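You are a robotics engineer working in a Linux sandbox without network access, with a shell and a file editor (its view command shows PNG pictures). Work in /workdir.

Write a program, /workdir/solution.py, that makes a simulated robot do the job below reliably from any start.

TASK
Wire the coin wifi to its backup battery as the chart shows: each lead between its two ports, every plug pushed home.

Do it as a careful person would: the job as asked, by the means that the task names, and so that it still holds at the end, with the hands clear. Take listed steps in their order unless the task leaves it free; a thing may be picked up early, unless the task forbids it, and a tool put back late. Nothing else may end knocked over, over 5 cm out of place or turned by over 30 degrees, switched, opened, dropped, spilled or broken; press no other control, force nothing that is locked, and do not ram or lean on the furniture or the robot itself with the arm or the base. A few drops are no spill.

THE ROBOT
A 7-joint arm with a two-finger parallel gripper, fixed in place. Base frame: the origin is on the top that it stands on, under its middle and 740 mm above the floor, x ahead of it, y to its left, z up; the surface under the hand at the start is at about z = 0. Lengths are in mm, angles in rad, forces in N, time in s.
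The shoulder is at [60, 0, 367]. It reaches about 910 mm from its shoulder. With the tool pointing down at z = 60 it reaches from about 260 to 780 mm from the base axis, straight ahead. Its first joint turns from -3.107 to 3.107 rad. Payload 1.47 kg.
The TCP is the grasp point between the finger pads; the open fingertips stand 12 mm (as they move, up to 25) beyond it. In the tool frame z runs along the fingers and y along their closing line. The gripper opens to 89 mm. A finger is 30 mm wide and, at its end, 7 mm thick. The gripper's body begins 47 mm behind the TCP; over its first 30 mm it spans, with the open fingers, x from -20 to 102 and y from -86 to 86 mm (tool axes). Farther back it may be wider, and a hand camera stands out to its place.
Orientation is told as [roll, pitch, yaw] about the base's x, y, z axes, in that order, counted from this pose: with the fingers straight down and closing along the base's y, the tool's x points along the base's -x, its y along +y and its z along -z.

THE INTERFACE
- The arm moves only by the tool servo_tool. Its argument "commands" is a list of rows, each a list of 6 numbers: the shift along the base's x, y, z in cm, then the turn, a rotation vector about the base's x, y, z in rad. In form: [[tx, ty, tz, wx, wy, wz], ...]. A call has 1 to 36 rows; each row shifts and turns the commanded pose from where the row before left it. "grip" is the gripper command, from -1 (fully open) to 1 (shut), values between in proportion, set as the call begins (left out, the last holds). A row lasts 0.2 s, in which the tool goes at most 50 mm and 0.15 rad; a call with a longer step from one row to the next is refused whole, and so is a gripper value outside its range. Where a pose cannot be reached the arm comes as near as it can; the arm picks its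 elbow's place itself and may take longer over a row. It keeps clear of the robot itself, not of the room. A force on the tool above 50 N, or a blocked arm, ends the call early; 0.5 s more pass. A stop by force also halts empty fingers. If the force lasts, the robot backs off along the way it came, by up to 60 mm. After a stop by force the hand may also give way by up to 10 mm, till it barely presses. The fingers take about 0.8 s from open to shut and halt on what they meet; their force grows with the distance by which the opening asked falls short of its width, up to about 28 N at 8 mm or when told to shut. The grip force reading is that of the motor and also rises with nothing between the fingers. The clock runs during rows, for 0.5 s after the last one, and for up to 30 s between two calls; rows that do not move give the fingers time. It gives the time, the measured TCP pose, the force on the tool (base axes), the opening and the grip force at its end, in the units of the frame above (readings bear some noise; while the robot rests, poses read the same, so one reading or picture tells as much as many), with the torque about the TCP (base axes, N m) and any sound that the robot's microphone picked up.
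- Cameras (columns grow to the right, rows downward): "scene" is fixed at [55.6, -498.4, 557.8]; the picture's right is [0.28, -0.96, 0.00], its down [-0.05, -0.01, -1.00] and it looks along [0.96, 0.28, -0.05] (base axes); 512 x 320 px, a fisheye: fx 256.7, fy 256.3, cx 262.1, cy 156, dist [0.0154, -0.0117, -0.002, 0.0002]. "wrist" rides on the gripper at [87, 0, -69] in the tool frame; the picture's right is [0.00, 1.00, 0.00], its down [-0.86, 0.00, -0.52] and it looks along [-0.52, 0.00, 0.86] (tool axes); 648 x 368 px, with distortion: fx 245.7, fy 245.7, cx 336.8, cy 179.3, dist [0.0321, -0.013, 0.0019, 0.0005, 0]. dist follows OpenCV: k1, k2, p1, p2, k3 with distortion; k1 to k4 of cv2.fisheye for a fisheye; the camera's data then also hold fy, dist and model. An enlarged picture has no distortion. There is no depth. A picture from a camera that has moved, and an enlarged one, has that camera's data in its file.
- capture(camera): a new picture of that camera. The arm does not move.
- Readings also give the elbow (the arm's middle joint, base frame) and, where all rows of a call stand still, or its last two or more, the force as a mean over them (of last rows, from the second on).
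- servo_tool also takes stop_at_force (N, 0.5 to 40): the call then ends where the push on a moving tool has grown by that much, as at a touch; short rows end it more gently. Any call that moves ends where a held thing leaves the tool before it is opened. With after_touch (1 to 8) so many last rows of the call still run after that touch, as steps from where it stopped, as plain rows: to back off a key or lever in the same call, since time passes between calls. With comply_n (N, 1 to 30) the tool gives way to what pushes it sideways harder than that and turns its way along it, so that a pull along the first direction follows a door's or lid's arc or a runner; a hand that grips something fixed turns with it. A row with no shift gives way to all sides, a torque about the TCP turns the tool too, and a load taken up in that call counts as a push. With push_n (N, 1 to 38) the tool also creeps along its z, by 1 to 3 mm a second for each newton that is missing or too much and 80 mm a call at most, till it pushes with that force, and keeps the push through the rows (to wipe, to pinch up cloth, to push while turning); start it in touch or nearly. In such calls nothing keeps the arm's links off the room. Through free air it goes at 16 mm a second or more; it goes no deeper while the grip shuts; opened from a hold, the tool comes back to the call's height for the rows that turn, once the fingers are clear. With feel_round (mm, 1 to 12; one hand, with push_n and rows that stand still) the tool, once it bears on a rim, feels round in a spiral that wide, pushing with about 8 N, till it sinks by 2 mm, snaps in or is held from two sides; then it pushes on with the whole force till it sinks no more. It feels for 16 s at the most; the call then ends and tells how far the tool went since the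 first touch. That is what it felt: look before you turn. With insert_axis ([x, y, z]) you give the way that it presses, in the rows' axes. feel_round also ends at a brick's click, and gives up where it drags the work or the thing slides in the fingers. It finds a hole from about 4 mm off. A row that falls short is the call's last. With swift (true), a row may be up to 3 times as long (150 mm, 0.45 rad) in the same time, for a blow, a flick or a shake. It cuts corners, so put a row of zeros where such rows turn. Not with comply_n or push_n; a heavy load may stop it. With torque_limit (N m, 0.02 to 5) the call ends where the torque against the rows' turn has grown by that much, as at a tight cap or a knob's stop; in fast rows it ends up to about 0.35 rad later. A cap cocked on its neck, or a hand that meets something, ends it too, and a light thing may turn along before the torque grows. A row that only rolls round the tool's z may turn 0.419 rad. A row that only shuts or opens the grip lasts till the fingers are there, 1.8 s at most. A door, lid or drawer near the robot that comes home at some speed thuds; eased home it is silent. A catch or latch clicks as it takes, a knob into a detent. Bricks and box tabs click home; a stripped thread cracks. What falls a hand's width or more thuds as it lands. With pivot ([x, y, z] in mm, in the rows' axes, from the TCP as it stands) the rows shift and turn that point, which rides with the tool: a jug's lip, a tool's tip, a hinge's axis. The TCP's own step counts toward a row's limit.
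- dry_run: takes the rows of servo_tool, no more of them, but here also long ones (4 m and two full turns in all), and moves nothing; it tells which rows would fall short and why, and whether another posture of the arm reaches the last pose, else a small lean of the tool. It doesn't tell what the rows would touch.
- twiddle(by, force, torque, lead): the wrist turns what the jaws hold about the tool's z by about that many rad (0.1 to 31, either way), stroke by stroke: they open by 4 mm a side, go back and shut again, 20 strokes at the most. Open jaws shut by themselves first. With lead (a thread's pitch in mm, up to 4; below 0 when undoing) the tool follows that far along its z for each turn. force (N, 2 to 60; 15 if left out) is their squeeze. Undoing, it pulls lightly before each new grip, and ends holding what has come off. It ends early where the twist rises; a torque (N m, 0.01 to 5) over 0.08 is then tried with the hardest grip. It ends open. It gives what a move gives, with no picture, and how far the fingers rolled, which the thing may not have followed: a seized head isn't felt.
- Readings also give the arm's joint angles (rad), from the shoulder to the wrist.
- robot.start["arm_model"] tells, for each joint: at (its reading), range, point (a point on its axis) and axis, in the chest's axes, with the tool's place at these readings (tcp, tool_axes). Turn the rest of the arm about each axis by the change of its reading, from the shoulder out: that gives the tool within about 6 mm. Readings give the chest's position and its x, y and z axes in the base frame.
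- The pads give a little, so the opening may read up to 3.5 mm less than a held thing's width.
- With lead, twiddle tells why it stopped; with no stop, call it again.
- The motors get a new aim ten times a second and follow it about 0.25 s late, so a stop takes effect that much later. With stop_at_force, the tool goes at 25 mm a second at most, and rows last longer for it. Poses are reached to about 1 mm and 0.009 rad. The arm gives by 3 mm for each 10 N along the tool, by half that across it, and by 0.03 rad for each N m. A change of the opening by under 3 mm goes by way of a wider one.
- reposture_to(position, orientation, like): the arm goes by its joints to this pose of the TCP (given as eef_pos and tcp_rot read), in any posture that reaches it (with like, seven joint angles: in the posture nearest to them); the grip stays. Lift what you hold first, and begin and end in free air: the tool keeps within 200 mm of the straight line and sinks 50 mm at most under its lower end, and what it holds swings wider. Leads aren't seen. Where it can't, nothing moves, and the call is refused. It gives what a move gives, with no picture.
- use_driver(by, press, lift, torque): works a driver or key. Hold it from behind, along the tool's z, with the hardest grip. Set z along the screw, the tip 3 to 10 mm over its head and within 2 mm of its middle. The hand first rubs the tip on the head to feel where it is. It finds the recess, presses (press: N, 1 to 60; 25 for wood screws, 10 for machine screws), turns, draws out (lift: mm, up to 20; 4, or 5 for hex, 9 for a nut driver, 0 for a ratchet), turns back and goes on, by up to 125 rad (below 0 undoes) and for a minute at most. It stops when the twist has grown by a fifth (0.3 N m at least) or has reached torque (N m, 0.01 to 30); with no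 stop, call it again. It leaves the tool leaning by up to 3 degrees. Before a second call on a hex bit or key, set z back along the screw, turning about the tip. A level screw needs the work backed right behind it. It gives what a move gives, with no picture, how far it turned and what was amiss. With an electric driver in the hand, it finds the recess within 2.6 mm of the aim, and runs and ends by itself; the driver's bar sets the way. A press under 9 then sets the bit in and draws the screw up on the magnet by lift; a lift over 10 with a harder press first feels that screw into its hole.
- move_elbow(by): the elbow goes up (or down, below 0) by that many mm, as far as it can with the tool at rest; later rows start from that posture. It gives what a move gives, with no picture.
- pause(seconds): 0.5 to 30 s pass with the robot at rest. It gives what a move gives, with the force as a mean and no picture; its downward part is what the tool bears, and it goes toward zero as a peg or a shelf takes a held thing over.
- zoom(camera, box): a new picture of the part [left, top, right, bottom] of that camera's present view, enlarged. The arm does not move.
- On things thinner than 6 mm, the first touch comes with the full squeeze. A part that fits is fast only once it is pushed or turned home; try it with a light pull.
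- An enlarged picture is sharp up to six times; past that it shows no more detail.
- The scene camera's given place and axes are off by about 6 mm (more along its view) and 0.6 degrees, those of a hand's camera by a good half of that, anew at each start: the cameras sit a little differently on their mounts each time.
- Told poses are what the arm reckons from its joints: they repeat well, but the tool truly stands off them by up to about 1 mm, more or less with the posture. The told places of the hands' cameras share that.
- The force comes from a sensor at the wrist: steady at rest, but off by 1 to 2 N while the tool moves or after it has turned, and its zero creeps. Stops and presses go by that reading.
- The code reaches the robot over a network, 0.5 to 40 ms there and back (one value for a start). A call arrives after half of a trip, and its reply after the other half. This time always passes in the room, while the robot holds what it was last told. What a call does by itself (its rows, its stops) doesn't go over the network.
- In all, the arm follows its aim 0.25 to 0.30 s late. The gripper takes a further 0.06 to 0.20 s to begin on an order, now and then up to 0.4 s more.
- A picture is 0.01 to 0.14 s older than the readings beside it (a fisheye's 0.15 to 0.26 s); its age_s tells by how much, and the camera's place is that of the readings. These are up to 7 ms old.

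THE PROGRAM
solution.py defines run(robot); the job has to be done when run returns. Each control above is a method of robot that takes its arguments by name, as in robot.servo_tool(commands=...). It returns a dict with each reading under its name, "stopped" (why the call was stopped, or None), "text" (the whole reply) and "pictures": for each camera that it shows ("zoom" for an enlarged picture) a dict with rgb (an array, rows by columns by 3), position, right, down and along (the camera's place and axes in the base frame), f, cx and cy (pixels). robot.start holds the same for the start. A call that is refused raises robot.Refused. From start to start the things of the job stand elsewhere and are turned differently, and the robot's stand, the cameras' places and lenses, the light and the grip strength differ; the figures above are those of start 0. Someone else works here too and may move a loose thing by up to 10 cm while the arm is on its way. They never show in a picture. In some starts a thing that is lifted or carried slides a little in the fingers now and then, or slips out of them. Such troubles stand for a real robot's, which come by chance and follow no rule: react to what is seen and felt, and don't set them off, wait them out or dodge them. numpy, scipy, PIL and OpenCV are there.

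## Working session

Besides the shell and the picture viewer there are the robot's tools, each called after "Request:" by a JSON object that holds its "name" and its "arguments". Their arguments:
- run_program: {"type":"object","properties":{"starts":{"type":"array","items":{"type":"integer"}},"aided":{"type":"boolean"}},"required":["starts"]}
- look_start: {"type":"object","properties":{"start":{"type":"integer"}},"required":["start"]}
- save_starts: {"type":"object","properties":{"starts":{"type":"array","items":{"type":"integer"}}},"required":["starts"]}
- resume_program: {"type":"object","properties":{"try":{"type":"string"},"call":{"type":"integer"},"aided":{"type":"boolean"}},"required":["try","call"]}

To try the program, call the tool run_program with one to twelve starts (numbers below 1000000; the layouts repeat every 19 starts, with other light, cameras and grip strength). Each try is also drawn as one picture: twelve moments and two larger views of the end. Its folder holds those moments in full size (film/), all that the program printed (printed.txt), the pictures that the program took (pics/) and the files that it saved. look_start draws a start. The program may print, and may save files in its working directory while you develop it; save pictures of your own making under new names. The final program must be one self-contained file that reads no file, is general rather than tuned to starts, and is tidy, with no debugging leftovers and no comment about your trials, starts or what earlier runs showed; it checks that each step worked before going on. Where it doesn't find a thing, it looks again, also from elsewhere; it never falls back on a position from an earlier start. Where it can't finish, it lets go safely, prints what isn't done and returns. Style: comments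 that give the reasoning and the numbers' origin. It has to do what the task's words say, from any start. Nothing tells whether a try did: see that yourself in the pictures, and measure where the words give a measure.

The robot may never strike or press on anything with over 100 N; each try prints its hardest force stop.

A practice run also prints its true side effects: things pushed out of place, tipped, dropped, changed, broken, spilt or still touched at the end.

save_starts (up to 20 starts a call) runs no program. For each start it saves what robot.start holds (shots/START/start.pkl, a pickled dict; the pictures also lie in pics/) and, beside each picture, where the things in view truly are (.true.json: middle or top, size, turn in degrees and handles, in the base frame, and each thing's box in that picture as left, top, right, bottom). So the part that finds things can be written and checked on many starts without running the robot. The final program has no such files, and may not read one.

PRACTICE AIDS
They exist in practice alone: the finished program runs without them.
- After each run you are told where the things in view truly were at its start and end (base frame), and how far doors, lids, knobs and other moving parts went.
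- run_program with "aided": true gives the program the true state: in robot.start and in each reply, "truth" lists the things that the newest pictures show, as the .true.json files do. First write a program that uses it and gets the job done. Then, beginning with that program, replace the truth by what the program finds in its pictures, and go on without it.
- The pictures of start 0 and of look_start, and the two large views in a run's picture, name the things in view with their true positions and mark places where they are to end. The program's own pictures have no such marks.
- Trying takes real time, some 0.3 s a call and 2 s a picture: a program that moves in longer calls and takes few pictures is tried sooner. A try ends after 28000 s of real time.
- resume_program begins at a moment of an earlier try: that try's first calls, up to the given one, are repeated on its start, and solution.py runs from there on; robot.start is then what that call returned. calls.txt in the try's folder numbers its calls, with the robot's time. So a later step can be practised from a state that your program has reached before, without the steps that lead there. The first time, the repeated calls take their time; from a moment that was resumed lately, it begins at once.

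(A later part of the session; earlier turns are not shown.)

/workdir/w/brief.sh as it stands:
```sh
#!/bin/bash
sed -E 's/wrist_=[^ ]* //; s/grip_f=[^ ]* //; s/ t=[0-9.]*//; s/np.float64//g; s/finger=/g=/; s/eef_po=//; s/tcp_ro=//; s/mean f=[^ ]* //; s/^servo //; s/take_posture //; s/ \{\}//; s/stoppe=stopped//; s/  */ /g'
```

Request:
{"name": "run_program", "arguments": {"starts": [4029,4026,4036,5025,4025,5024,4035,4034,5023,4030,4031,4033], "aided": true}}

```text
start 4029: the program ran to its end; ended at 500 s after 320 calls; force stops 0; side effects: none; picture: runs/034_start4029/film.png
truly, at the start (base frame, mm): red lead middle [626.0, 308.0, 4.0]; red plug middle [436.0, 369.0, 11.0], turned -115.0 degrees; yellow lead middle [392.0, 285.0, 3.0]; yellow plug middle [575.0, 349.0, 8.0], turned -68.0 degrees; yellow plug middle [205.0, 234.0, 8.0], turned -76.0 degrees; blue lead middle [417.0, 356.0, 2.0]; blue plug middle [736.0, 392.0, 7.0], turned -84.0 degrees; blue plug middle [97.0, 321.0, 7.0], turned -84.0 degrees; wiring chart middle [562.0, -78.0, 175.0], turned -180.0 degrees
truly, at the end (base frame, mm): red lead middle [691.0, 266.0, 24.0]; red plug middle [730.0, 174.0, 50.0], turned 180.0 degrees; red plug middle [605.0, 174.0, 50.0], turned 0.0 degrees; yellow lead middle [439.0, 271.0, 27.0]; yellow plug middle [495.0, 173.0, 50.0], turned -180.0 degrees; yellow plug middle [363.0, 173.0, 50.0], turned 0.0 degrees; blue lead middle [571.0, 275.0, 20.0]; blue plug middle [830.0, 174.0, 50.0], turned -180.0 degrees; blue plug middle [297.0, 174.0, 50.0], turned 0.0 degrees; wiring chart middle [562.0, -78.0, 175.0], turned -180.0 degrees
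All six plugs are home.

start 4026: the program ran to its end; ended at 444 s after 292 calls; force stops 0; side effects: none; picture: runs/034_start4026/film.png
truly, at the start (base frame, mm): red lead middle [347.0, 122.0, 3.0]; red plug middle [221.0, 280.0, 7.0], turned 39.0 degrees; red plug middle [473.0, -35.0, 7.0], turned 39.0 degrees; yellow lead middle [517.0, -189.0, 3.0]; yellow plug middle [393.0, -40.0, 8.0], turned 40.0 degrees; yellow plug middle [640.0, -338.0, 8.0], turned 39.0 degrees; blue lead middle [484.0, -192.0, 2.0]; blue plug middle [259.0, 37.0, 7.0], turned 45.0 degrees; blue plug middle [710.0, -422.0, 7.0], turned 45.0 degrees
truly, at the end (base frame, mm): red lead middle [350.0, 38.0, 25.0]; red plug middle [386.0, 145.0, 50.0], turned -45.0 degrees; red plug middle [474.0, 57.0, 50.0], turned 135.0 degrees; yellow lead middle [525.0, -130.0, 25.0]; yellow plug middle [553.0, -20.0, 50.0], turned -45.0 degrees; blue lead middle [424.0, -45.0, 25.0]; blue plug middle [315.0, 216.0, 50.0], turned -45.0 degrees; wiring chart middle [712.0, 177.0, 175.0], turned -53.0 degrees
All six plugs are home.

start 4036: the program ran to its end; ended at 617 s after 393 calls; force stops 0; side effects: none; picture: runs/034_start4036/film.png
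truly, at the start (base frame, mm): red lead middle [344.0, 276.0, 3.0]; red plug middle [156.0, 348.0, 7.0], turned 71.0 degrees; red plug middle [536.0, 213.0, 7.0], turned 72.0 degrees; yellow lead middle [524.0, 328.0, 3.0]; yellow plug middle [335.0, 292.0, 8.0], turned 100.0 degrees; yellow plug middle [713.0, 365.0, 8.0], turned 101.0 degrees; blue lead middle [278.0, 215.0, 2.0]; blue plug middle [-41.0, 256.0, 7.0], turned 83.0 degrees; blue plug middle [597.0, 175.0, 7.0], turned 83.0 degrees
truly, at the end (base frame, mm): red lead middle [284.0, 273.0, 26.0]; red plug middle [220.0, 376.0, 50.0], turned 0.0 degrees; red plug middle [345.0, 376.0, 50.0], turned -180.0 degrees; yellow lead middle [512.0, 279.0, 25.0]; yellow plug middle [455.0, 378.0, 50.0], turned 0.0 degrees; yellow plug middle [587.0, 378.0, 50.0], turned -180.0 degrees; blue lead middle [372.0, 263.0, 21.0]; blue plug middle [120.0, 376.0, 50.0], turned 0.0 degrees; blue plug middle [653.0, 376.0, 50.0], turned 180.0 degrees; wiring chart middle [399.0, 584.0, 175.0], turned 3.0 degrees
All six plugs are home.

start 5025: the program ran to its end; ended at 485 s after 320 calls; force stops 0; side effects: none; picture: runs/034_start5025/film.png
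truly, at the start (base frame, mm): red lead middle [352.0, -21.0, 3.0]; red plug middle [199.0, 111.0, 7.0], turned 49.0 degrees; red plug middle [504.0, -153.0, 7.0], turned 49.0 degrees; yellow lead middle [498.0, -111.0, 3.0]; yellow plug middle [376.0, 39.0, 8.0], turned 39.0 degrees; yellow plug middle [621.0, -260.0, 8.0], turned 39.0 degrees; blue lead middle [528.0, -62.0, 2.0]; blue plug middle [325.0, 187.0, 7.0], turned 39.0 degrees; blue plug middle [730.0, -312.0, 7.0], turned 39.0 degrees; wiring chart middle [551.0, 289.0, 175.0], turned -41.0 degrees
truly, at the end (base frame, mm): red lead middle [314.0, 73.0, 23.0]; red plug middle [350.0, 181.0, 49.0], turned -45.0 degrees; red plug middle [439.0, 92.0, 50.0], turned 135.0 degrees; yellow lead middle [488.0, -93.0, 26.0]; yellow plug middle [518.0, 16.0, 50.0], turned -45.0 degrees; yellow plug middle [611.0, -78.0, 50.0], turned 135.0 degrees; blue lead middle [396.0, -1.0, 18.0]; blue plug middle [280.0, 251.0, 50.0], turned -45.0 degrees; blue plug middle [656.0, -125.0, 50.0], turned 135.0 degrees; wiring chart middle [551.0, 289.0, 175.0], turned -41.0 degrees
All six plugs are home.

start 4025: the program ran to its end; ended at 1986 s after 1264 calls; force stops 0; side effects: none; picture: runs/034_start4025/film.png
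truly, at the start (base frame, mm): red lead middle [601.0, 236.0, 3.0]; red plug middle [801.0, 212.0, 7.0], turned -97.0 degrees; red plug middle [401.0, 260.0, 7.0], turned -97.0 degrees; yellow lead middle [435.0, 296.0, 5.0]; yellow plug middle [627.0, 274.0, 8.0], turned -95.0 degrees; yellow plug middle [245.0, 328.0, 8.0], turned -99.0 degrees; blue lead middle [424.0, 330.0, 3.0]; blue plug middle [742.0, 285.0, 7.0], turned -98.0 degrees; blue plug middle [105.0, 377.0, 7.0], turned -98.0 degrees
truly, at the end (base frame, mm): red lead middle [680.0, 276.0, 26.0]; red plug middle [730.0, 174.0, 50.0], turned -180.0 degrees; red plug middle [605.0, 175.0, 51.0], turned 0.0 degrees; yellow lead middle [418.0, 270.0, 32.0]; yellow plug middle [495.0, 172.0, 50.0], turned 0.0 degrees; yellow plug middle [363.0, 172.0, 50.0], turned -180.0 degrees; blue lead middle [571.0, 275.0, 21.0]; blue plug middle [830.0, 174.0, 50.0], turned -179.0 degrees; blue plug middle [297.0, 174.0, 50.0], turned 0.0 degrees; wiring chart middle [469.0, -80.0, 175.0], turned -168.0 degrees
All six plugs are home.

start 5024: the program ran to its end; ended at 629 s after 401 calls; force stops 0; side effects: none; picture: runs/034_start5024/film.png
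truly, at the start (base frame, mm): red lead middle [344.0, 276.0, 3.0]; red plug middle [156.0, 348.0, 7.0], turned 71.0 degrees; red plug middle [536.0, 213.0, 7.0], turned 72.0 degrees; yellow lead middle [524.0, 328.0, 3.0]; yellow plug middle [335.0, 292.0, 8.0], turned 100.0 degrees; yellow plug middle [713.0, 365.0, 8.0], turned 101.0 degrees; blue lead middle [278.0, 215.0, 2.0]; blue plug middle [597.0, 175.0, 7.0], turned 83.0 degrees
truly, at the end (base frame, mm): red lead middle [273.0, 273.0, 26.0]; red plug middle [220.0, 376.0, 50.0], turned 0.0 degrees; red plug middle [345.0, 376.0, 50.0], turned 180.0 degrees; yellow lead middle [517.0, 280.0, 26.0]; yellow plug middle [455.0, 378.0, 50.0], turned 0.0 degrees; yellow plug middle [587.0, 378.0, 50.0], turned -180.0 degrees; blue lead middle [384.0, 269.0, 17.0]; blue plug middle [120.0, 376.0, 50.0], turned 0.0 degrees; blue plug middle [653.0, 376.0, 50.0], turned 180.0 degrees; wiring chart middle [399.0, 584.0, 175.0], turned 3.0 degrees
All six plugs are home.

start 4035: the program ran to its end; ended at 732 s after 463 calls; force stops 0; side effects: none; picture: runs/034_start4035/film.png
truly, at the start (base frame, mm): red lead middle [154.0, -451.0, 4.0]; red plug middle [167.0, -249.0, 7.0], turned -2.0 degrees; red plug middle [142.0, -652.0, 7.0], turned -2.0 degrees; yellow lead middle [155.0, -577.0, 4.0]; yellow plug middle [194.0, -399.0, 8.0], turned -28.0 degrees; yellow plug middle [145.0, -764.0, 8.0], turned -11.0 degrees; blue lead middle [205.0, -370.0, 2.0]; blue plug middle [245.0, -690.0, 7.0], turned 7.0 degrees
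truly, at the end (base frame, mm): red lead middle [185.0, -369.0, 29.0]; red plug middle [275.0, -271.0, 50.0], turned -87.0 degrees; red plug middle [275.0, -396.0, 50.0], turned 93.0 degrees; yellow lead middle [179.0, -559.0, 25.0]; yellow plug middle [277.0, -505.0, 50.0], turned -90.0 degrees; yellow plug middle [278.0, -637.0, 50.0], turned 90.0 degrees; blue lead middle [179.0, -432.0, 20.0]; blue plug middle [276.0, -170.0, 50.0], turned -90.0 degrees; blue plug middle [275.0, -703.0, 49.0], turned 90.0 degrees; wiring chart middle [557.0, -384.0, 175.0], turned -81.0 degrees
All six plugs are home.

start 4034: the program ran to its end; ended at 628 s after 440 calls; force stops 0; side effects: none; picture: runs/034_start4034/film.png
truly, at the start (base frame, mm): red lead middle [210.0, -387.0, 3.0]; red plug middle [173.0, -189.0, 7.0], turned 11.0 degrees; red plug middle [247.0, -585.0, 7.0], turned 10.0 degrees; yellow lead middle [199.0, -567.0, 4.0]; yellow plug middle [258.0, -383.0, 8.0], turned -19.0 degrees; blue lead middle [98.0, -360.0, 2.0]; blue plug middle [155.0, -44.0, 7.0], turned -10.0 degrees; blue plug middle [41.0, -677.0, 7.0], turned -10.0 degrees; wiring chart middle [531.0, -404.0, 175.0], turned -94.0 degrees
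truly, at the end (base frame, mm): red lead middle [184.0, -317.0, 24.0]; red plug middle [275.0, -221.0, 50.0], turned -86.0 degrees; red plug middle [275.0, -347.0, 50.0], turned 95.0 degrees; yellow lead middle [180.0, -519.0, 24.0]; yellow plug middle [278.0, -455.0, 50.0], turned -90.0 degrees; yellow plug middle [277.0, -587.0, 50.0], turned 90.0 degrees; blue lead middle [168.0, -385.0, 19.0]; blue plug middle [276.0, -120.0, 50.0], turned -90.0 degrees; wiring chart middle [531.0, -404.0, 175.0], turned -94.0 degrees
All six plugs are home.

start 5023: the program ran to its end; ended at 753 s after 507 calls; force stops 0; side effects: none; picture: runs/034_start5023/film.png
truly, at the start (base frame, mm): red lead middle [154.0, -451.0, 4.0]; red plug middle [167.0, -249.0, 7.0], turned -2.0 degrees; red plug middle [142.0, -652.0, 7.0], turned -2.0 degrees; yellow lead middle [155.0, -577.0, 4.0]; yellow plug middle [194.0, -399.0, 8.0], turned -28.0 degrees; yellow plug middle [145.0, -764.0, 8.0], turned -11.0 degrees; blue lead middle [205.0, -370.0, 2.0]; blue plug middle [166.0, -51.0, 7.0], turned 7.0 degrees; blue plug middle [245.0, -690.0, 7.0], turned 7.0 degrees
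truly, at the end (base frame, mm): red lead middle [184.0, -368.0, 25.0]; red plug middle [274.0, -271.0, 50.0], turned -87.0 degrees; red plug middle [275.0, -396.0, 50.0], turned 93.0 degrees; yellow lead middle [178.0, -563.0, 26.0]; yellow plug middle [277.0, -505.0, 50.0], turned -90.0 degrees; blue lead middle [170.0, -437.0, 23.0]; blue plug middle [276.0, -170.0, 50.0], turned -89.0 degrees; wiring chart middle [557.0, -384.0, 175.0], turned -81.0 degrees
All six plugs are home.

start 4030: the program ran to its end; ended at 463 s after 310 calls; force stops 0; side effects: none; picture: runs/034_start4030/film.png
truly, at the start (base frame, mm): red lead middle [482.0, 17.0, 3.0]; red plug middle [349.0, 168.0, 7.0], turned 41.0 degrees; red plug middle [615.0, -135.0, 7.0], turned 41.0 degrees; yellow lead middle [651.0, -214.0, 3.0]; yellow plug middle [507.0, -85.0, 8.0], turned 48.0 degrees; yellow plug middle [795.0, -343.0, 8.0], turned 48.0 degrees; blue lead middle [452.0, -194.0, 2.0]; blue plug middle [678.0, -424.0, 7.0], turned 44.0 degrees; wiring chart middle [710.0, 147.0, 175.0], turned -49.0 degrees
truly, at the end (base frame, mm): red lead middle [386.0, 0.0, 24.0]; red plug middle [421.0, 110.0, 50.0], turned -45.0 degrees; red plug middle [510.0, 21.0, 50.0], turned 135.0 degrees; yellow lead middle [561.0, -167.0, 24.0]; yellow plug middle [589.0, -55.0, 50.0], turned -45.0 degrees; blue lead middle [460.0, -80.0, 25.0]; blue plug middle [351.0, 181.0, 50.0], turned -45.0 degrees; wiring chart middle [710.0, 147.0, 175.0], turned -49.0 degrees
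All six plugs are home.

start 4031: the program ran to its end; ended at 453 s after 300 calls; force stops 0; side effects: none; picture: runs/034_start4031/film.png
truly, at the start (base frame, mm): red lead middle [467.0, -43.0, 3.0]; red plug middle [316.0, 90.0, 7.0], turned 49.0 degrees; red plug middle [619.0, -176.0, 7.0], turned 49.0 degrees; yellow lead middle [518.0, -138.0, 3.0]; yellow plug middle [382.0, 0.0, 8.0], turned 45.0 degrees; yellow plug middle [654.0, -275.0, 8.0], turned 45.0 degrees; blue lead middle [446.0, -165.0, 2.0]; blue plug middle [700.0, -363.0, 7.0], turned 52.0 degrees
truly, at the end (base frame, mm): red lead middle [350.0, 37.0, 25.0]; red plug middle [386.0, 145.0, 50.0], turned -45.0 degrees; red plug middle [474.0, 57.0, 50.0], turned 135.0 degrees; yellow lead middle [529.0, -134.0, 25.0]; yellow plug middle [553.0, -20.0, 50.0], turned -45.0 degrees; blue lead middle [423.0, -49.0, 21.0]; blue plug middle [315.0, 216.0, 50.0], turned -45.0 degrees; wiring chart middle [613.0, 255.0, 175.0], turned -37.0 degrees
All six plugs are home.

start 4033: the program ran to its end; ended at 528 s after 340 calls; force stops 0; side effects: none; picture: runs/034_start4033/film.png
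truly, at the start (base frame, mm): red lead middle [390.0, 64.0, 3.0]; red plug middle [265.0, 222.0, 7.0], turned 38.0 degrees; red plug middle [513.0, -96.0, 7.0], turned 36.0 degrees; yellow lead middle [490.0, -49.0, 3.0]; yellow plug middle [329.0, 59.0, 8.0], turned 56.0 degrees; yellow plug middle [651.0, -156.0, 8.0], turned 56.0 degrees; blue lead middle [485.0, -177.0, 2.0]; blue plug middle [250.0, 42.0, 7.0], turned 47.0 degrees; blue plug middle [721.0, -396.0, 7.0], turned 47.0 degrees; wiring chart middle [731.0, 187.0, 175.0], turned -54.0 degrees
truly, at the end (base frame, mm): red lead middle [385.0, 2.0, 25.0]; red plug middle [421.0, 110.0, 50.0], turned -45.0 degrees; red plug middle [510.0, 22.0, 50.0], turned 135.0 degrees; yellow lead middle [561.0, -166.0, 24.0]; yellow plug middle [589.0, -55.0, 50.0], turned -45.0 degrees; yellow plug middle [682.0, -149.0, 50.0], turned 135.0 degrees; blue lead middle [459.0, -80.0, 25.0]; blue plug middle [351.0, 181.0, 50.0], turned -44.0 degrees; blue plug middle [727.0, -196.0, 50.0], turned 135.0 degrees; wiring chart middle [731.0, 187.0, 175.0], turned -54.0 degrees
All six plugs are home.
```

```bash
cd /workdir/w; cat odd.sh; python3 ev.py '034_start4025' | cut -c1-230
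```

```text
#!/bin/bash
# odd.sh run : only the unusual events
cd /workdir/runs
for d in $(ls -dv $1*); do echo "--- $d"; grep -E "^(move by|Trying|felt|Stopped|Not|approach|.* lead to .*:|port 0.[0-6])" $d/say.txt | grep -v "approach.*\[25.  0.\]" | sed -E 's/np.float64//g; s/Grip.lean=.(-?[0-9].[0-9]{1,2})[0-9]*., roll=.(-?[0-9].[0-9]{1,2})[0-9]*., flip=(.)[a-z]*./\1,\2,\3/; s/(-?[0-9]{2,3})\.[0-9]*/\1/g; s/([0-9]\.[0-9])[0-9]([] ])/\1\2/g; s/  */ /g; s/ lead to//g; s/\[ /[/g' | uniq -c | sed 's/^ *1 //; s/^  *//' | cut -c1-170 | head -${2:-30}; done
--- 034_start4025
13rB X(-51,267,83d) w87>-76,224; 17rB (-82,230,91d) IN; 23rR (-108,-157,-74d) IN; 29yR HC(-113,90,85d) w174>-113,-80; 33yR C(-94,-82,73d) w114>-154,-186; 37yR C(-139,-191,58d) w113>-199,-295; 44yR C(-197,-294,53d) w114>-172,-337; 
```

```bash
cd /workdir/w && ./odd.sh 034_start4025 100; ./odd.sh 034 12 | grep -v 4025 | head -80
```

```text
--- 034_start4025
approach red battery 12 V [25 15] 13
approach blue battery 5 V [14 30] 29
move by wire 87 0.34,0.0,F [-50 267 6.1] [-75 224 6.5 ] 
move by wire 174 0.0,0.0,F [-112 90 8.3] [-112 -79 7.5 ] 
move by wire 114 0.0,0.0,F [-93 -81 8.2] [-153 -185 7.5 ] 
move by wire 113 0.0,0.0,F [-138 -190 8.2] [-198 -294 7.5 ] 
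move by wire 114 0.0,0.0,F [-196 -293 8.5] [-171 -337 7.5 ] 
move by wire 116 0.0,0.0,F [-194 -326 8.4] [-151 -351 7.5 ] 
yellow router LAN: the plug is not where it was seen
move by wire 114 0.0,0.0,F [-176 -347 7.5] [-133 -372 7.5 ] 
yellow router LAN: the lead is snagged
move by wire 164 0.0,0.0,F [-186 -676 6. ] [-185 -506 7.5 ] 
yellow coin box DATA: the plug is not where it was seen
move by wire 165 0.0,0.0,F [-190 -676 6. ] [-190 -506 7.5 ] 
yellow coin box DATA: the plug is not where it was seen
move by wire 164 0.0,0.0,F [-192 -675 6. ] [-192 -505 7.5 ] 
move by wire 164 0.0,0.0,F [-191 -675 6. ] [-191 -505 7.5 ] 
move by wire 164 0.0,0.0,F [-190 -675 6. ] [-190 -505 7.5 ] 
move by wire 164 0.0,0.0,F [-189 -675 6. ] [-189 -505 7.5 ] 
yellow router LAN: the lead is snagged
move by wire 59 0.0,0.0,F [-123 -283 8.0] [-148 -326 7.5 ] 
2 yellow router LAN: the lead is snagged
move by wire 58 0.0,0.0,F [-153 -335 8.2] [-196 -360 7.5 ] 
2 yellow router LAN: the lead is snagged
move by wire 60 0.0,0.0,F [-159 -406 8.1] [-184 -363 7.5 ] 
move by wire 164 0.0,0.0,F [-172 -675 6. ] [-172 -505 7.5 ] 
move by wire 165 0.0,0.0,F [-180 -677 6. ] [-180 -507 7.5 ] 
move by wire 163 0.0,0.0,F [-177 -674 6. ] [-176 -504 7.5 ] 
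move by wire 164 0.0,0.0,F [-188 -676 6. ] [-188 -506 7.5 ] 
move by wire 119 0.0,0.0,F [-190 -508 7.8] [-190 -388 7.5 ] 
felt [-13 3.1 1.5 ] 
felt [-13 1.8 -2.5] 
felt [-13 1.4 0.5] 
yellow coin box DATA: the plug does not go in
move by wire 163 0.0,0.0,F [-261 68 8.2] [-261 -101 7.5 ] 
approach red battery 12 V [25 15] 13
approach blue battery 5 V [14 30] 29
move by wire 87 0.34,0.0,F [-50 267 6.1] [-75 224 6.5 ] 
move by wire 174 0.0,0.0,F [-112 90 8.3] [-112 -79 7.5 ] 
move by wire 114 0.0,0.0,F [-93 -81 8.2] [-153 -185 7.5 ] 
move by wire 113 0.0,0.0,F [-138 -190 8.2] [-198 -294 7.5 ] 
move by wire 114 0.0,0.0,F [-196 -293 8.5] [-171 -337 7.5 ] 
move by wire 116 0.0,0.0,F [-194 -326 8.4] [-151 -351 7.5 ] 
yellow router LAN: the plug is not where it was seen
move by wire 114 0.0,0.0,F [-176 -347 7.5] [-133 -372 7.5 ] 
yellow router LAN: the lead is snagged
move by wire 164 0.0,0.0,F [-186 -676 6. ] [-185 -506 7.5 ] 
--- 034_start4026
approach blue battery 5 V [14 0.] 13
move by wire 58 0.34,0.0,T [-34 405 6.8] [-82 392 6.5 ] 
--- 034_start4029
approach red battery 12 V [25 15] 13
approach blue battery 5 V [14 30] 29
move by wire 176 0.0,0.0,F [-115 288 6.5 ] [-116 118 6.5 ] 
move by wire 172 0.0,0.0,F [-233 199 6.7] [-233 29 6.5 ] 
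--- 034_start4030
approach blue battery 5 V [19 0.] 11
move by wire 103 0.69,0.0,F [-23 288 6.5] [-108 203 6.5 ] 
move by wire 187 0.0,0.0,F [-45 -155 6.7] [-130 -70 6.5 ] 
--- 034_start4031
approach blue battery 5 V [14 0.] 13
move by wire 75 0.0,0.0,F [-119 91 8.3] [-141 9.4 7.5 ] 
--- 034_start4033
approach blue battery 5 V [19 0.] 11
move by clearing yellow coin box DATA [-38 -182 9.1 ]
move by wire 57 0.0,0.0,F [-38 -182 7.5 ] [-120 -204 7.5 ] 
move by wire 58 0.34,0.0,T [-43 383 6.5] [-126 361 6.5 ] 
move by wire 174 0.0,0.0,F [-119 204 8.0] [-239 83 7.5 ] 
felt [-0.6 0.6 0.3] 
--- 034_start4034
approach blue battery 5 V [14 0.] 22
move by clearing yellow router LAN [-28 27 10]
move by wire 147 0.0,0.0,F [-28 27 7.5 ] [-132 -32 7.5 ] 
move by wire 88 0.0,0.0,F [-111 87 8.8] [-111 2.4 7.5 ] 
move by wire 103 0.0,0.0,F [-114 31 8.5] [-174 -72 7.5 ] 
move by wire 74 0.0,0.0,F [-112 26 8.4] [-155 -46 7.5 ] 
2 Trying another way: a move was refused: it found no way there; nothing moved
move by wire 144 0.34,0.0,F [-133 371 6.6] [-133 251 6.5 ] 
move by plug -0.34,0.17,F [-97 281 6.7] [-97 196 6.5 ]
--- 034_start4035
move by clearing blue coin box POWER [-41 -254 6.7]
move by wire 73 0.69,0.0,F [-41 -254 6.5 ] [-189 -169 6.5 ] 
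move by wire 279 0.0,0.0,F [-148 -170 6.6] [-222 -128 6.5 ] 
move by wire 201 0.0,0.0,F [-100 74 8.3] [-174 31 7.5 ] 
move by wire 211 0.0,0.0,F [-114 38 7.8 ] [-114 -46 7.5 ] 
move by wire 202 0.34,0.0,T [-132 -6.9 7.9] [-131 -91 7.5 ] 
move by wire 117 0.0,0.0,F [-141 -361 7.5 ] [-142 -241 7.5 ] 
move by wire 114 0.34,0.0,F [-121 386 6.8] [-121 266 6.5 ] 
move by plug 0.0,0.17,F [-84 354 6.8] [-144 250 6.5 ]
--- 034_start4036
approach blue battery 5 V [14 0.] 10
move by clearing yellow coin box DATA [-23 -326 8.7]
move by wire 175 0.34,0.0,F [-23 -326 7.5 ] [-127 -265 7.5 ] 
move by wire 57 0.34,0.0,F [-36 257 6.8] [-86 257 6.5 ] 
move by wire 117 0.0,0.0,F [-82 132 8.4] [-142 28 7.5 ] 
move by wire 204 0.34,0.0,F [-130 456 6.6] [-87 431 6.5 ] OVER
move by wire 156 -0.34,0.0,T [-135 427 6.7 ] [-92 402 6.5 ] 
move by wire 58 0.0,0.0,F [-124 399 6.5] [-124 349 6.5 ] 
--- 034_start5023
approach blue battery 5 V [25 15] 14
move by clearing blue coin box POWER [-44 -253 7.5]
move by wire 71 0.69,0.0,F [-44 -253 6.5 ] [-191 -168 6.5 ] 
move by wire 202 0.0,0.0,F [-104 78 8.5] [-178 35 7.5 ] 
move by wire 210 0.0,0.0,F [-114 35 8.0] [-217 -24 7.5 ] 
move by wire 162 0.0,0.0,F [-116 25 8.0] [-220 -34 7.5 ] 
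yellow router LAN: the plug slipped out of the fingers
move by wire 235 0.34,0.0,T [-127 42 7.6] [-127 -42 7.5 ] 
move by wire 75 0.0,0.0,F [-103 7.3 8.2] [-103 -77 7.5 ] 
move by wire 104 0.0,0.0,F [-89 42 6. ] [-236 -42 7.5 ] 
move by wire 162 0.0,0.0,F [-149 -355 7.5 ] [-149 -185 7.5 ] 
move by wire 113 0.34,0.0,F [-123 386 6.9 ] [-123 216 6.5 ] 
--- 034_start5024
approach blue battery 5 V [14 0.] 10
move by clearing yellow coin box DATA [-23 -326 8.2 ]
move by wire 176 0.34,0.0,F [-23 -326 7.5 ] [-127 -266 7.5 ] 
```

```bash
cd /workdir/w && cat mv.py; grep -nE "^(VIEW|move by|==|hemmed|yellow)" ../runs/034_start4025/moves.txt | awk -F: '{ $1=""; print}' | sed 's/Grip(.*)//' | cut -c1-110 | sed -n 30,120p
```

```text
"""mv.py cols run:i,j run:k ..."""
from off import *
ims=[];tags=[]
for a in sys.argv[2:]:
    r,l=a.split(':'); V=load(sorted(glob.glob('/workdir/runs/*start'+r+'*'))[-1])[2]
    for i in l.split(','): ims.append(V[int(i)].raw[::-1,::-1]); tags.append(r+' '+V[int(i)].tag)
cols=int(sys.argv[1]); w=min(648,1400//cols); mont(ims,'/workdir/w/m.jpg',cols,(w,w*368//648),tags)
 == red lead to router POWER 1
 VIEW 24 zoom_on<look_at_plug
 hemmed False covered False chain True [-108.03 -157.43    5.91] -74.36
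 VIEW 25 zoom_on<take
 VIEW 26 measure_held<line_up
 VIEW 27 line_up<insert
 VIEW 28 look_over_table<work_on
 VIEW 29 look_over_table<work_on
 == yellow lead to router LAN 2
 VIEW 30 zoom_on<look_at_plug
 hemmed True covered True chain True [-112.57   90.21    8.31] 85.19
 move by wire 174  [-112.57   90.21    8.31] [-112.67  -79.79    7.5 ] 
 VIEW 31 pull_wire<move_by_wire
 VIEW 32 look_over_table<work_on
 VIEW 33 look_over_table<work_on
 == yellow lead to router LAN 2
 VIEW 34 zoom_on<look_at_plug
 hemmed False covered True chain True [-93.64 -81.97   8.24] 72.76
 move by wire 114  [-93.64 -81.97   8.24] [-153.7  -185.86    7.5 ] 
 VIEW 35 pull_wire<move_by_wire
 VIEW 36 look_over_table<work_on
 VIEW 37 look_over_table<work_on
 == yellow lead to router LAN 2
 VIEW 38 zoom_on<look_at_plug
 hemmed False covered True chain True [-138.74 -190.9     8.21] 58.23
 move by wire 113  [-138.74 -190.9     8.21] [-198.8  -294.78    7.5 ] 
 VIEW 39 pull_wire<move_by_wire
 VIEW 40 look_over_table<work_on
 VIEW 41 look_over_table<work_on
 VIEW 42 look_over_table<work_on
 VIEW 43 look_over_table<work_on
 VIEW 44 look_over_table<work_on
 == yellow lead to router LAN 1
 VIEW 45 zoom_on<look_at_plug
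 hemmed False covered True chain True [-196.58 -293.8     8.51] 52.52
 move by wire 114  [-196.58 -293.8     8.51] [-171.61 -337.12    7.5 ] 
 VIEW 46 pull_wire<move_by_wire
 VIEW 47 look_over_table<work_on
 VIEW 48 look_over_table<work_on
 VIEW 49 look_over_table<work_on
 VIEW 50 look_over_table<work_on
 VIEW 51 look_over_table<work_on
 == yellow lead to router LAN 1
 VIEW 52 zoom_on<look_at_plug
 hemmed False covered True chain True [-194.66 -326.37    8.46] 69.04
 move by wire 116  [-194.66 -326.37    8.46] [-151.38 -351.4     7.5 ] 
 VIEW 53 pull_wire<move_by_wire
 VIEW 54 look_over_table<work_on
 VIEW 55 look_over_table<work_on
 VIEW 56 look_over_table<work_on
 VIEW 57 look_over_table<work_on
 VIEW 58 look_over_table<work_on
 == yellow lead to router LAN 1
 VIEW 59 zoom_on<look_at_plug
 yellow lead to router LAN  the plug is not where it was seen
 VIEW 60 look_over_table<work_on
 VIEW 61 look_over_table<work_on
 VIEW 62 look_over_table<work_on
 VIEW 63 look_over_table<work_on
 VIEW 64 look_over_table<work_on
 == yellow lead to router LAN 1
 VIEW 65 zoom_on<look_at_plug
 hemmed False covered True chain True [-176.35 -347.31    7.59] 82.07
 move by wire 114  [-176.35 -347.31    7.59] [-133.06 -372.33    7.5 ] 
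 VIEW 66 pull_wire<move_by_wire
 VIEW 67 look_over_table<work_on
 VIEW 68 look_over_table<work_on
 VIEW 69 look_over_table<work_on
 VIEW 70 look_over_table<work_on
 VIEW 71 look_over_table<work_on
 == yellow lead to router LAN 1
 VIEW 72 zoom_on<look_at_plug
 hemmed False covered False chain True [-159.15 -372.81    8.04] 85.8
 VIEW 73 zoom_on<take
 yellow lead to router LAN  the lead is snagged
 VIEW 74 look_over_table<work_on
 VIEW 75 look_over_table<work_on
 VIEW 76 look_over_table<work_on
 VIEW 77 look_over_table<work_on
 VIEW 78 look_over_table<work_on
 == yellow lead to coin box DATA 1
 VIEW 79 zoom_on<look_at_port
 move by wire 164  [-186.03 -676.94    6.  ] [-185.93 -506.94    7.5 ] 
 VIEW 80 pull_wire<move_by_wire
 VIEW 81 look_over_table<work_on
 VIEW 82 look_over_table<work_on
 VIEW 83 look_over_table<work_on
 VIEW 84 look_over_table<work_on
 VIEW 85 look_over_table<work_on
 == yellow lead to coin box DATA 2
 VIEW 86 zoom_on<look_at_plug
```

```bash
cd /workdir/w && python3 mv.py 3 4025:28,29,30,33,34,37,38,41,45,48,52,65
```

```text
(no output)
```

View /workdir/w/m.jpg

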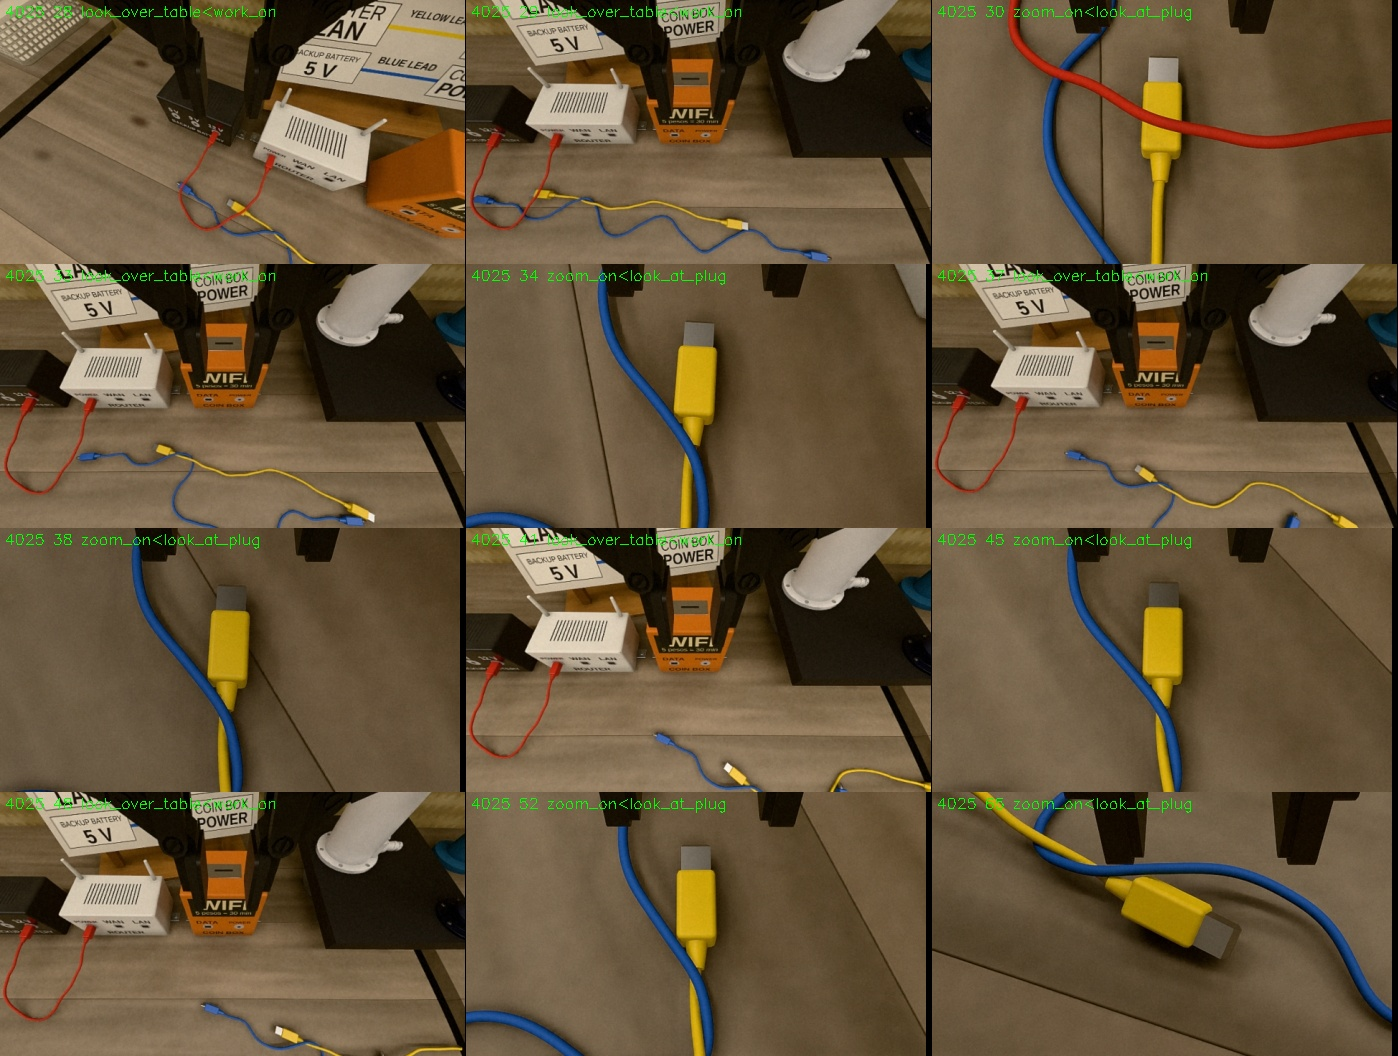

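```bash
cd /workdir/w && python3 mv.py 3 4025:43,50,57,63,70,77,80,84,86; grep -nE "^(VIEW|move by|==|hemmed|yellow|felt|push|held|both|closed)" ../runs/034_start4025/moves.txt | awk -F: '{ $1=""; print}' | sed 's/Grip(.*)//' | cut -c1-110 | grep -v look_over | tail -n 110 | head -70
```

```text
 closed 1 15.1
 yellow lead to router LAN  the lead is snagged
 == yellow lead to router LAN 1
 VIEW 181 zoom_on<look_at_plug
 hemmed False covered False chain True [-153.19 -335.65    8.24] 85.59
 move by wire 58  [-153.19 -335.65    8.24] [-196.51 -360.62    7.5 ] 
 VIEW 182 pull_wire<move_by_wire
 == yellow lead to router LAN 1
 VIEW 188 zoom_on<look_at_plug
 hemmed False covered False chain True [-192.37 -409.47    8.12] 92.62
 VIEW 189 zoom_on<take
 both 0.98 [140.32 352.     7.06] [-0.19  1.73  2.7 ]
 closed False 15.1
 yellow lead to router LAN  the lead is snagged
 == yellow lead to router LAN 1
 VIEW 195 zoom_on<look_at_plug
 hemmed False covered False chain True [-173.5  -404.56    7.15] 87.52
 VIEW 196 zoom_on<take
 both 0.94 [144.51 331.9    7.26] [ 2.59  6.55 -1.84]
 closed 1 15.1
 yellow lead to router LAN  the lead is snagged
 == yellow lead to router LAN 1
 VIEW 202 zoom_on<look_at_plug
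 hemmed False covered False chain True [-159.03 -406.48    8.17] 84.71
 move by wire 60  [-159.03 -406.48    8.17] [-184.   -363.16    7.5 ] 
 VIEW 203 pull_wire<move_by_wire
 == yellow lead to coin box DATA 1
 VIEW 209 zoom_on<look_at_port
 move by wire 164  [-172.38 -675.74    6.  ] [-172.28 -505.74    7.5 ] 
 VIEW 210 pull_wire<move_by_wire
 == yellow lead to coin box DATA 1
 VIEW 216 zoom_on<look_at_port
 move by wire 165  [-180.2  -677.26    6.  ] [-180.09 -507.26    7.5 ] 
 VIEW 217 pull_wire<move_by_wire
 == yellow lead to coin box DATA 1
 VIEW 223 zoom_on<look_at_port
 move by wire 163  [-177.08 -674.06    6.  ] [-176.98 -504.06    7.5 ] 
 VIEW 224 pull_wire<move_by_wire
 == yellow lead to coin box DATA 1
 VIEW 230 zoom_on<look_at_port
 move by wire 164  [-188.94 -676.89    6.  ] [-188.84 -506.89    7.5 ] 
 VIEW 231 pull_wire<move_by_wire
 == yellow lead to coin box DATA 2
 VIEW 234 zoom_on<look_at_plug
 hemmed True covered False chain True [-190.84 -508.92    7.85] -100.94
 move by wire 119  [-190.84 -508.92    7.85] [-190.76 -388.92    7.5 ] 
 VIEW 235 pull_wire<move_by_wire
 == yellow lead to coin box DATA 2
 VIEW 238 zoom_on<look_at_plug
 hemmed True covered False chain True [-179.15 -391.28    8.23] -97.66
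 VIEW 239 zoom_on<take
 both 0.99 [158.14 338.59   7.47] [  0.68   2.17 172.39]
 closed False 14.8
 VIEW 240 measure_held<line_up
 held [ 0.07 -0.   -0.04] 0.49
 VIEW 241 line_up<insert
 push [-13.85   0.25  -0.28]  [-1.   0.2 -0.2]
 felt [-13.68   3.11   1.5 ] 
 push [-13.91   3.8    2.53]  [-1.2 -0.2 -0.2]
 VIEW 242 measure_held<line_up
 held [ 0.1   0.   -0.28] 1.25
 VIEW 243 line_up<insert
 push [-13.87   0.58   0.17]  [-1.7 -0.1  0.1]
 felt [-13.36   1.88  -2.53] 
 push [-13.45   2.13  -2.  ]  [-1.7  0.1  0.6]
 VIEW 244 measure_held<line_up
 held [-0.07  0.   -0.29] 0.29
 VIEW 245 line_up<insert
 push [-13.89   0.53   0.43]  [-1.5  0.5  0.3]
 felt [-13.36   1.42   0.57] 
```

View /workdir/w/m.jpg

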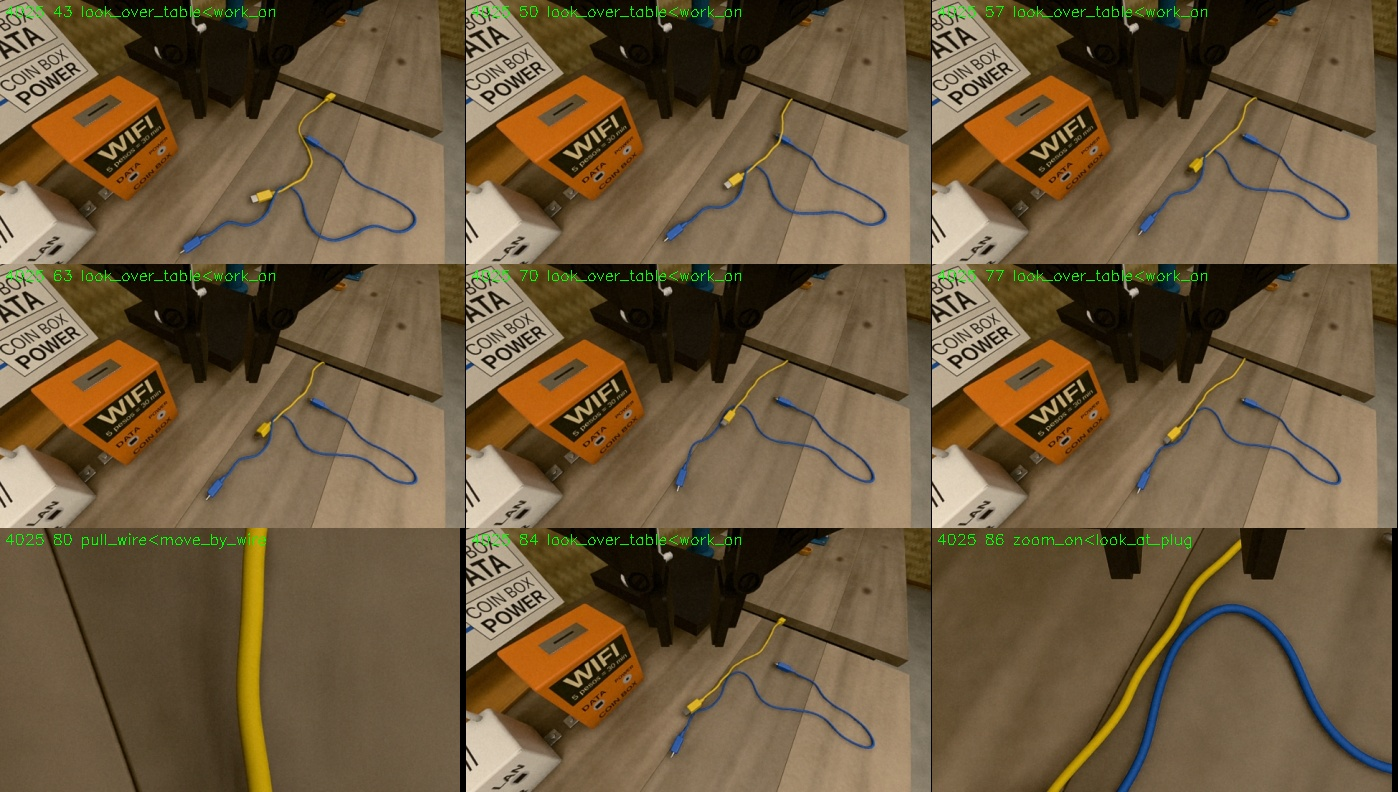

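```bash
cd /workdir/w && grep -n -B14 -A8 "slipped" ../runs/034_start5023/moves.txt | ./brief.sh | cut -c1-200; grep -n -B8 -A4 "^felt" ../runs/034_start4033/moves.txt | ./brief.sh | cut -c1-220
```

```text
245-VIEW 41 zoom_on<look_at_plug
246-top 1.0 [0.07 0.04 1. ]
247-hemmed True covered False chain True [-121.07 25.02 8.5 ] 53.19
248-swing<travel [-1.49 0.51 0.01 2. 0.33 0.96 0.49] [151.6,-447.3,112.1] [-0.011,-0.405,0.934] force=[0.0,0.2,-0.3] g=26.2 joint =[-1.463,0.517,-0.023,1.993,0.346,0.965,0.48]
249-take<advance [-1.5 0.64 0.02 1.98 0.35 0.85 0.45] [151.5,-447.5,60.2] [-0.008,-0.407,0.934] force=[-0.2,-0.2,0.2] g=26.2 joint =[-1.461,0.641,-0.016,1.974,0.377,0.867,0.44]
250-servo settle<zoom [151.4,-447.1,60.2] [-0.009,-0.405,0.933] force=[-0.1,-0.2,0.0] g=26.2 joint =[-1.461,0.639,-0.016,1.977,0.377,0.866,0.44]
251-VIEW 42 zoom_on<take
252-both 0.98 [ 168.43 -425.53 7.57] [-1.28 2.36 53.14]
253-servo slide<close_on [151.6,-447.5,51.9] [-0.003,-0.433,0.93] force=[-0.1,0.0,-0.1] g=26.2 joint =[-1.47,0.675,-0.014,1.941,0.382,0.89,0.433]
254-servo slide<close_on {'stop_at_force': 6} [151.7,-447.6,34.4] [-0.003,-0.433,0.93] force=[-0.1,-0.1,0.2] g=26.2 joint =[-1.471,0.721,-0.01,1.929,0.391,0.86,0.421]
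255-servo set_gap<close_on {'grip': 1.0} [151.7,-447.6,34.4] [-0.003,-0.433,0.93] force=[0.1,-0.2,0.2] g=15.0 joint =[-1.471,0.721,-0.01,1.929,0.391,0.86,0.421]
256-closed True 15.0
257-servo slide<carry [143.6,-458.9,39.9] [-0.004,-0.438,0.932] force=[2.3,2.3,0.7] g=15.0 joint =[-1.484,0.733,-0.021,1.881,0.38,0.904,0.415]
258-servo slide<follow {'stop_at_force': 5.0} [151.4,-447.9,102.7] [-0.003,-0.433,0.93] force=[-0.1,-0.2,0.0] g=0.0 joint =[-1.452,0.557,-0.042,1.962,0.367,0.99,0.461]
259:yellow lead to router LAN: the plug slipped out of the fingers
260-servo set_gap<release {'grip': 0.4157303370786517} [151.4,-447.9,102.7] [-0.003,-0.433,0.93] force=[-0.1,-0.2,0.1] g=25.9 joint =[-1.452,0.557,-0.04,1.962,0.367,0.99,0.461]
261-servo slide<release [142.5,-459.7,134.7] [-0.002,-0.433,0.93] force=[0.1,-0.1,0.2] g=25.9 joint =[-1.459,0.518,-0.061,1.911,0.347,1.08,0.475]
262-swing<travel [-1.38 -0.51 0.3 2.54 0.07 1.13 1.99] [202.1,-279.9,308.7] [0.0,0.087,0.004] force=[0.0,-0.5,-0.1] g=25.9 joint =[-1.405,-0.515,0.319,2.546,0.086,1.126,1.972]
263-servo settle<look [202.2,-280.2,308.8] [0.002,0.087,0.005] force=[-0.1,-0.4,-0.2] g=25.9 joint =[-1.405,-0.511,0.319,2.545,0.086,1.127,1.97]
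264-VIEW 43 look_over_table<work_on
265-swing<travel [-1.5 0.8 0.06 1. 0.04 1.33 1.68] [149.3,-670.3,286.0] [0.004,-0.089,0.003] force=[0.0,-0.5,-0.2] g=25.9 joint =[-1.51,0.805,0.077,0.995,0.035,1.337,1.674]
266-servo settle<look [149.6,-670.1,285.9] [0.002,-0.089,0.003] force=[-0.1,-0.3,-0.3] g=25.9 joint =[-1.51,0.801,0.077,0.998,0.033,1.335,1.674]
267-VIEW 44 look_over_table<work_on
349-servo slide<line_up [331.2,161.2,74.3] [0.002,-0.332,0.789] force=[0.2,0.1,-0.2] g=13.2 joint =[1.611,0.346,-0.852,2.721,2.124,0.29,1.086]
350-miss [ 0.26 -0.16 -0.22]
351-servo slide<line_up [331.9,161.9,74.5] [0.002,-0.332,0.789] force=[0.3,-0.1,-0.2] g=12.8 joint =[1.609,0.347,-0.848,2.719,2.122,0.29,1.089]
352-miss [-0.73 -0.16 -0.42]
353-servo slide<line_up [331.2,161.1,73.1] [0.004,-0.332,0.789] force=[0.2,0.0,-0.1] g=12.8 joint =[1.609,0.353,-0.85,2.721,2.129,0.295,1.082]
354-servo slide<press {'stop_at_force': 13} in row 8: the force on the tool changed by as much as was asked; the comman [335.3,165.0,73.4] [0.004,-0.332,0.789] force=[-0.2,-0.4,0.0] g=12.8 joint =[1.597,0.361,-0.836,2.70
355-push [-8.67 0.22 -0.64] [-0.42 -0.14 0. ]
356-servo insert<advance feel in row 3: it sank and bears again,or is held from two sides; the commanded [340.8,172.3,75.5] [0.01,-0.29,0.749] force=[-0.3,-0.5,0.2] g=13.2 joint =[1.527,0.347,-0.745,2.676,1.963,0.234,1.2
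357:felt [-0.66 0.64 0.37] 
358-servo slide<insert [340.7,171.0,74.4] [0.003,-0.333,0.784] force=[0.3,-0.3,-0.2] g=13.2 joint =[1.557,0.36,-0.794,2.683,2.1,0.279,1.121]
359-servo slide<press {'stop_at_force': 13} in row 8: the force on the tool changed by as much as was asked; the comman [341.8,172.4,74.1] [0.005,-0.332,0.782] force=[-0.2,-0.8,-0.4] g=13.2 joint =[1.548,0.36,-0.785,2.67
360-push [1.16 0.68 0.06] snap [-0.71 -0.42 -0.4 ]
361-servo slide<press {'stop_at_force': 18} in row 10: the force on the tool changed by as much as was asked; the comma [342.1,172.4,74.2] [0.007,-0.326,0.786] force=[-0.9,-0.9,-1.0] g=12.8 joint =[1.536,0.356,-0.777,2.6
```

```bash
cd /workdir/w && python3 ev.py '034_*' | grep -v "^13rB X(-51,267" | cut -c1-600
```

```text
--- 034_start4025
--- 034_start4026
13rB X(-35,406,84d) w58>-83,393; 17rB (-85,396,87d) IN; 23rR (-50,-43,-50d) IN; 29yR (-139,55,85d) IN; 35yC (-177,-349,-91d) IN; 41bB (-181,206,89d) IN; 47bC (-184,-322,-89d) IN
--- 034_start4029
13rB w176>-116,119; 19rB (-117,117,85d) IN; 28rR (-245,-97,-94d) IN; 34yR (-192,35,113d) IN; 40yC (-67,-355,-68d) IN; 46bB X(-233,199,96d) w172>-234,29; 53bB (-234,59,88d) IN; 59bC (-163,-319,-87d) IN
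--- 034_start4030
13rB X(-23,288,86d) w103>-108,203; 17rB (-91,204,75d) IN; 23rR X(-46,-155,-69d) w187>-131,-70; 27rR (-89,-54,-46d) IN; 33yR (-117,18,91d) IN; 39yC (-75,-367,-66d) IN; 45bB (-205,280,89d) IN; 51bC (-212,-313,-91d) IN
--- 034_start4031
13rB (-103,204,94d) IN; 19rR (-91,-153,-68d) IN; 25yR HC(-120,92,90d) w75>-141,9; 29yR (-142,17,97d) IN; 35yC (-122,-370,-79d) IN; 41bB (-232,251,97d) IN; 47bC (-161,-321,-86d) IN
--- 034_start4033
16rB X(-44,384,83d) w58>-126,362; 20rB (-138,366,102d) IN; 26rR (-113,-66,-99d) IN; 32yR HC(-119,204,101d) w174>-239,84; 36yR (-154,60,55d) IN; 42yC (-112,-295,-50d) IN; 48bB (-184,266,91d) felt IN; 54bC (-163,-320,-86d) IN
--- 034_start4034
16rB (-117,198,82d) IN; 22rR (-83,-166,-64d) IN; 28yR H(-111,87,80d) w88>-112,2; 32yR H(-114,32,80d) w103>-174,-72; 36yR H(-113,27,71d) w74>-155,-47; 40yR (-151,-47,68d) IN; 46yC (-178,-368,-93d) IN way way; 54bB X(-133,371,80d) w144>-134,251; 60bB X(-97,282,63d) p>-97,197; 66bB (-94,196,22d) IN; 74bC (-251,-294,-96d) IN
--- 034_start4035
16rB (-122,217,87d) IN; 22rR C(-149,-170,-85d) w279>-222,-128; 26rR (-161,-152,-95d) IN; 32yR H(-101,74,64d) w201>-174,31; 36yR H(-115,38,58d) w211>-114,-47; 40yR HC(-132,-7,75d) w202>-132,-92; 44yR (-187,-80,92d) IN; 50yC w117>-142,-242; 53yC (-148,-244,-83d) IN; 59bB X(-122,386,94d) w114>-121,266; 65bB X(-85,355,85d) p>-144,251; 71bB (-145,256,128d) IN; 79bC (-247,-303,-104d) IN
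--- 034_start4036
16rB X(-36,257,70d) w57>-86,257; 20rB (-77,258,61d) IN; 26rR (-181,-148,-95d) IN; 32yR H(-82,132,78d) w117>-143,28; 36yR (-129,23,66d) IN; 42yC (-53,-331,-43d) IN; 48bB X(-131,456,83d) w204>-88,431O; 52bB X(-136,428,96d) w156>-93,403; 56bB X(-125,400,117d) w58>-125,350; 60bB (-113,389,111d) IN; 66bC (-218,-210,-97d) IN
--- 034_start5023
16rB (-123,216,88d) IN; 22rR (-151,-171,-86d) IN; 28yR H(-105,78,69d) w202>-178,36; 32yR H(-114,36,53d) w210>-218,-24; 36yR H(-117,26,52d) w162>-220,-34; 40yR H(-121,25,53d) !plug_slipped_out_o; 44yR H(-127,43,67d) w235>-127,-42; 48yR HC(-103,7,70d) w75>-103,-78; 55yR out:yr w104>-237,-42; 62yR (-248,-76,80d) IN; 68yC w162>-149,-186; 71yC (-151,-187,-57d) IN; 80bB X(-123,387,97d) w113>-123,217; 87bB (-109,241,101d) IN; 95bC (-318,-295,-105d) IN
--- 034_start5024
16rB X(-37,257,70d) w57>-111,214; 20rB (-108,218,65d) IN; 26rR (-175,-159,-95d) IN; 32yR H(-84,135,65d) w117>-144,31; 36yR (-154,35,69d) IN; 42yC (-39,-310,-40d) IN; 48bB X(-133,455,83d) w204>-89,430O; 52bB X(-139,425,95d) w144>-96,400; 56bB X(-125,396,116d) w58>-125,346; 60bB (-127,350,125d) IN; 66bC (-216,-212,-97d) IN
--- 034_start5025
16rB (-173,254,94d) IN; 22rR (-144,-151,-82d) IN; 28yR H(-135,76,100d) w60>-148,27; 32yR (-155,31,106d) IN; 38yC (-137,-372,-80d) IN; 44bB (-108,187,105d) IN; 50bC (-87,-331,-82d) IN
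```

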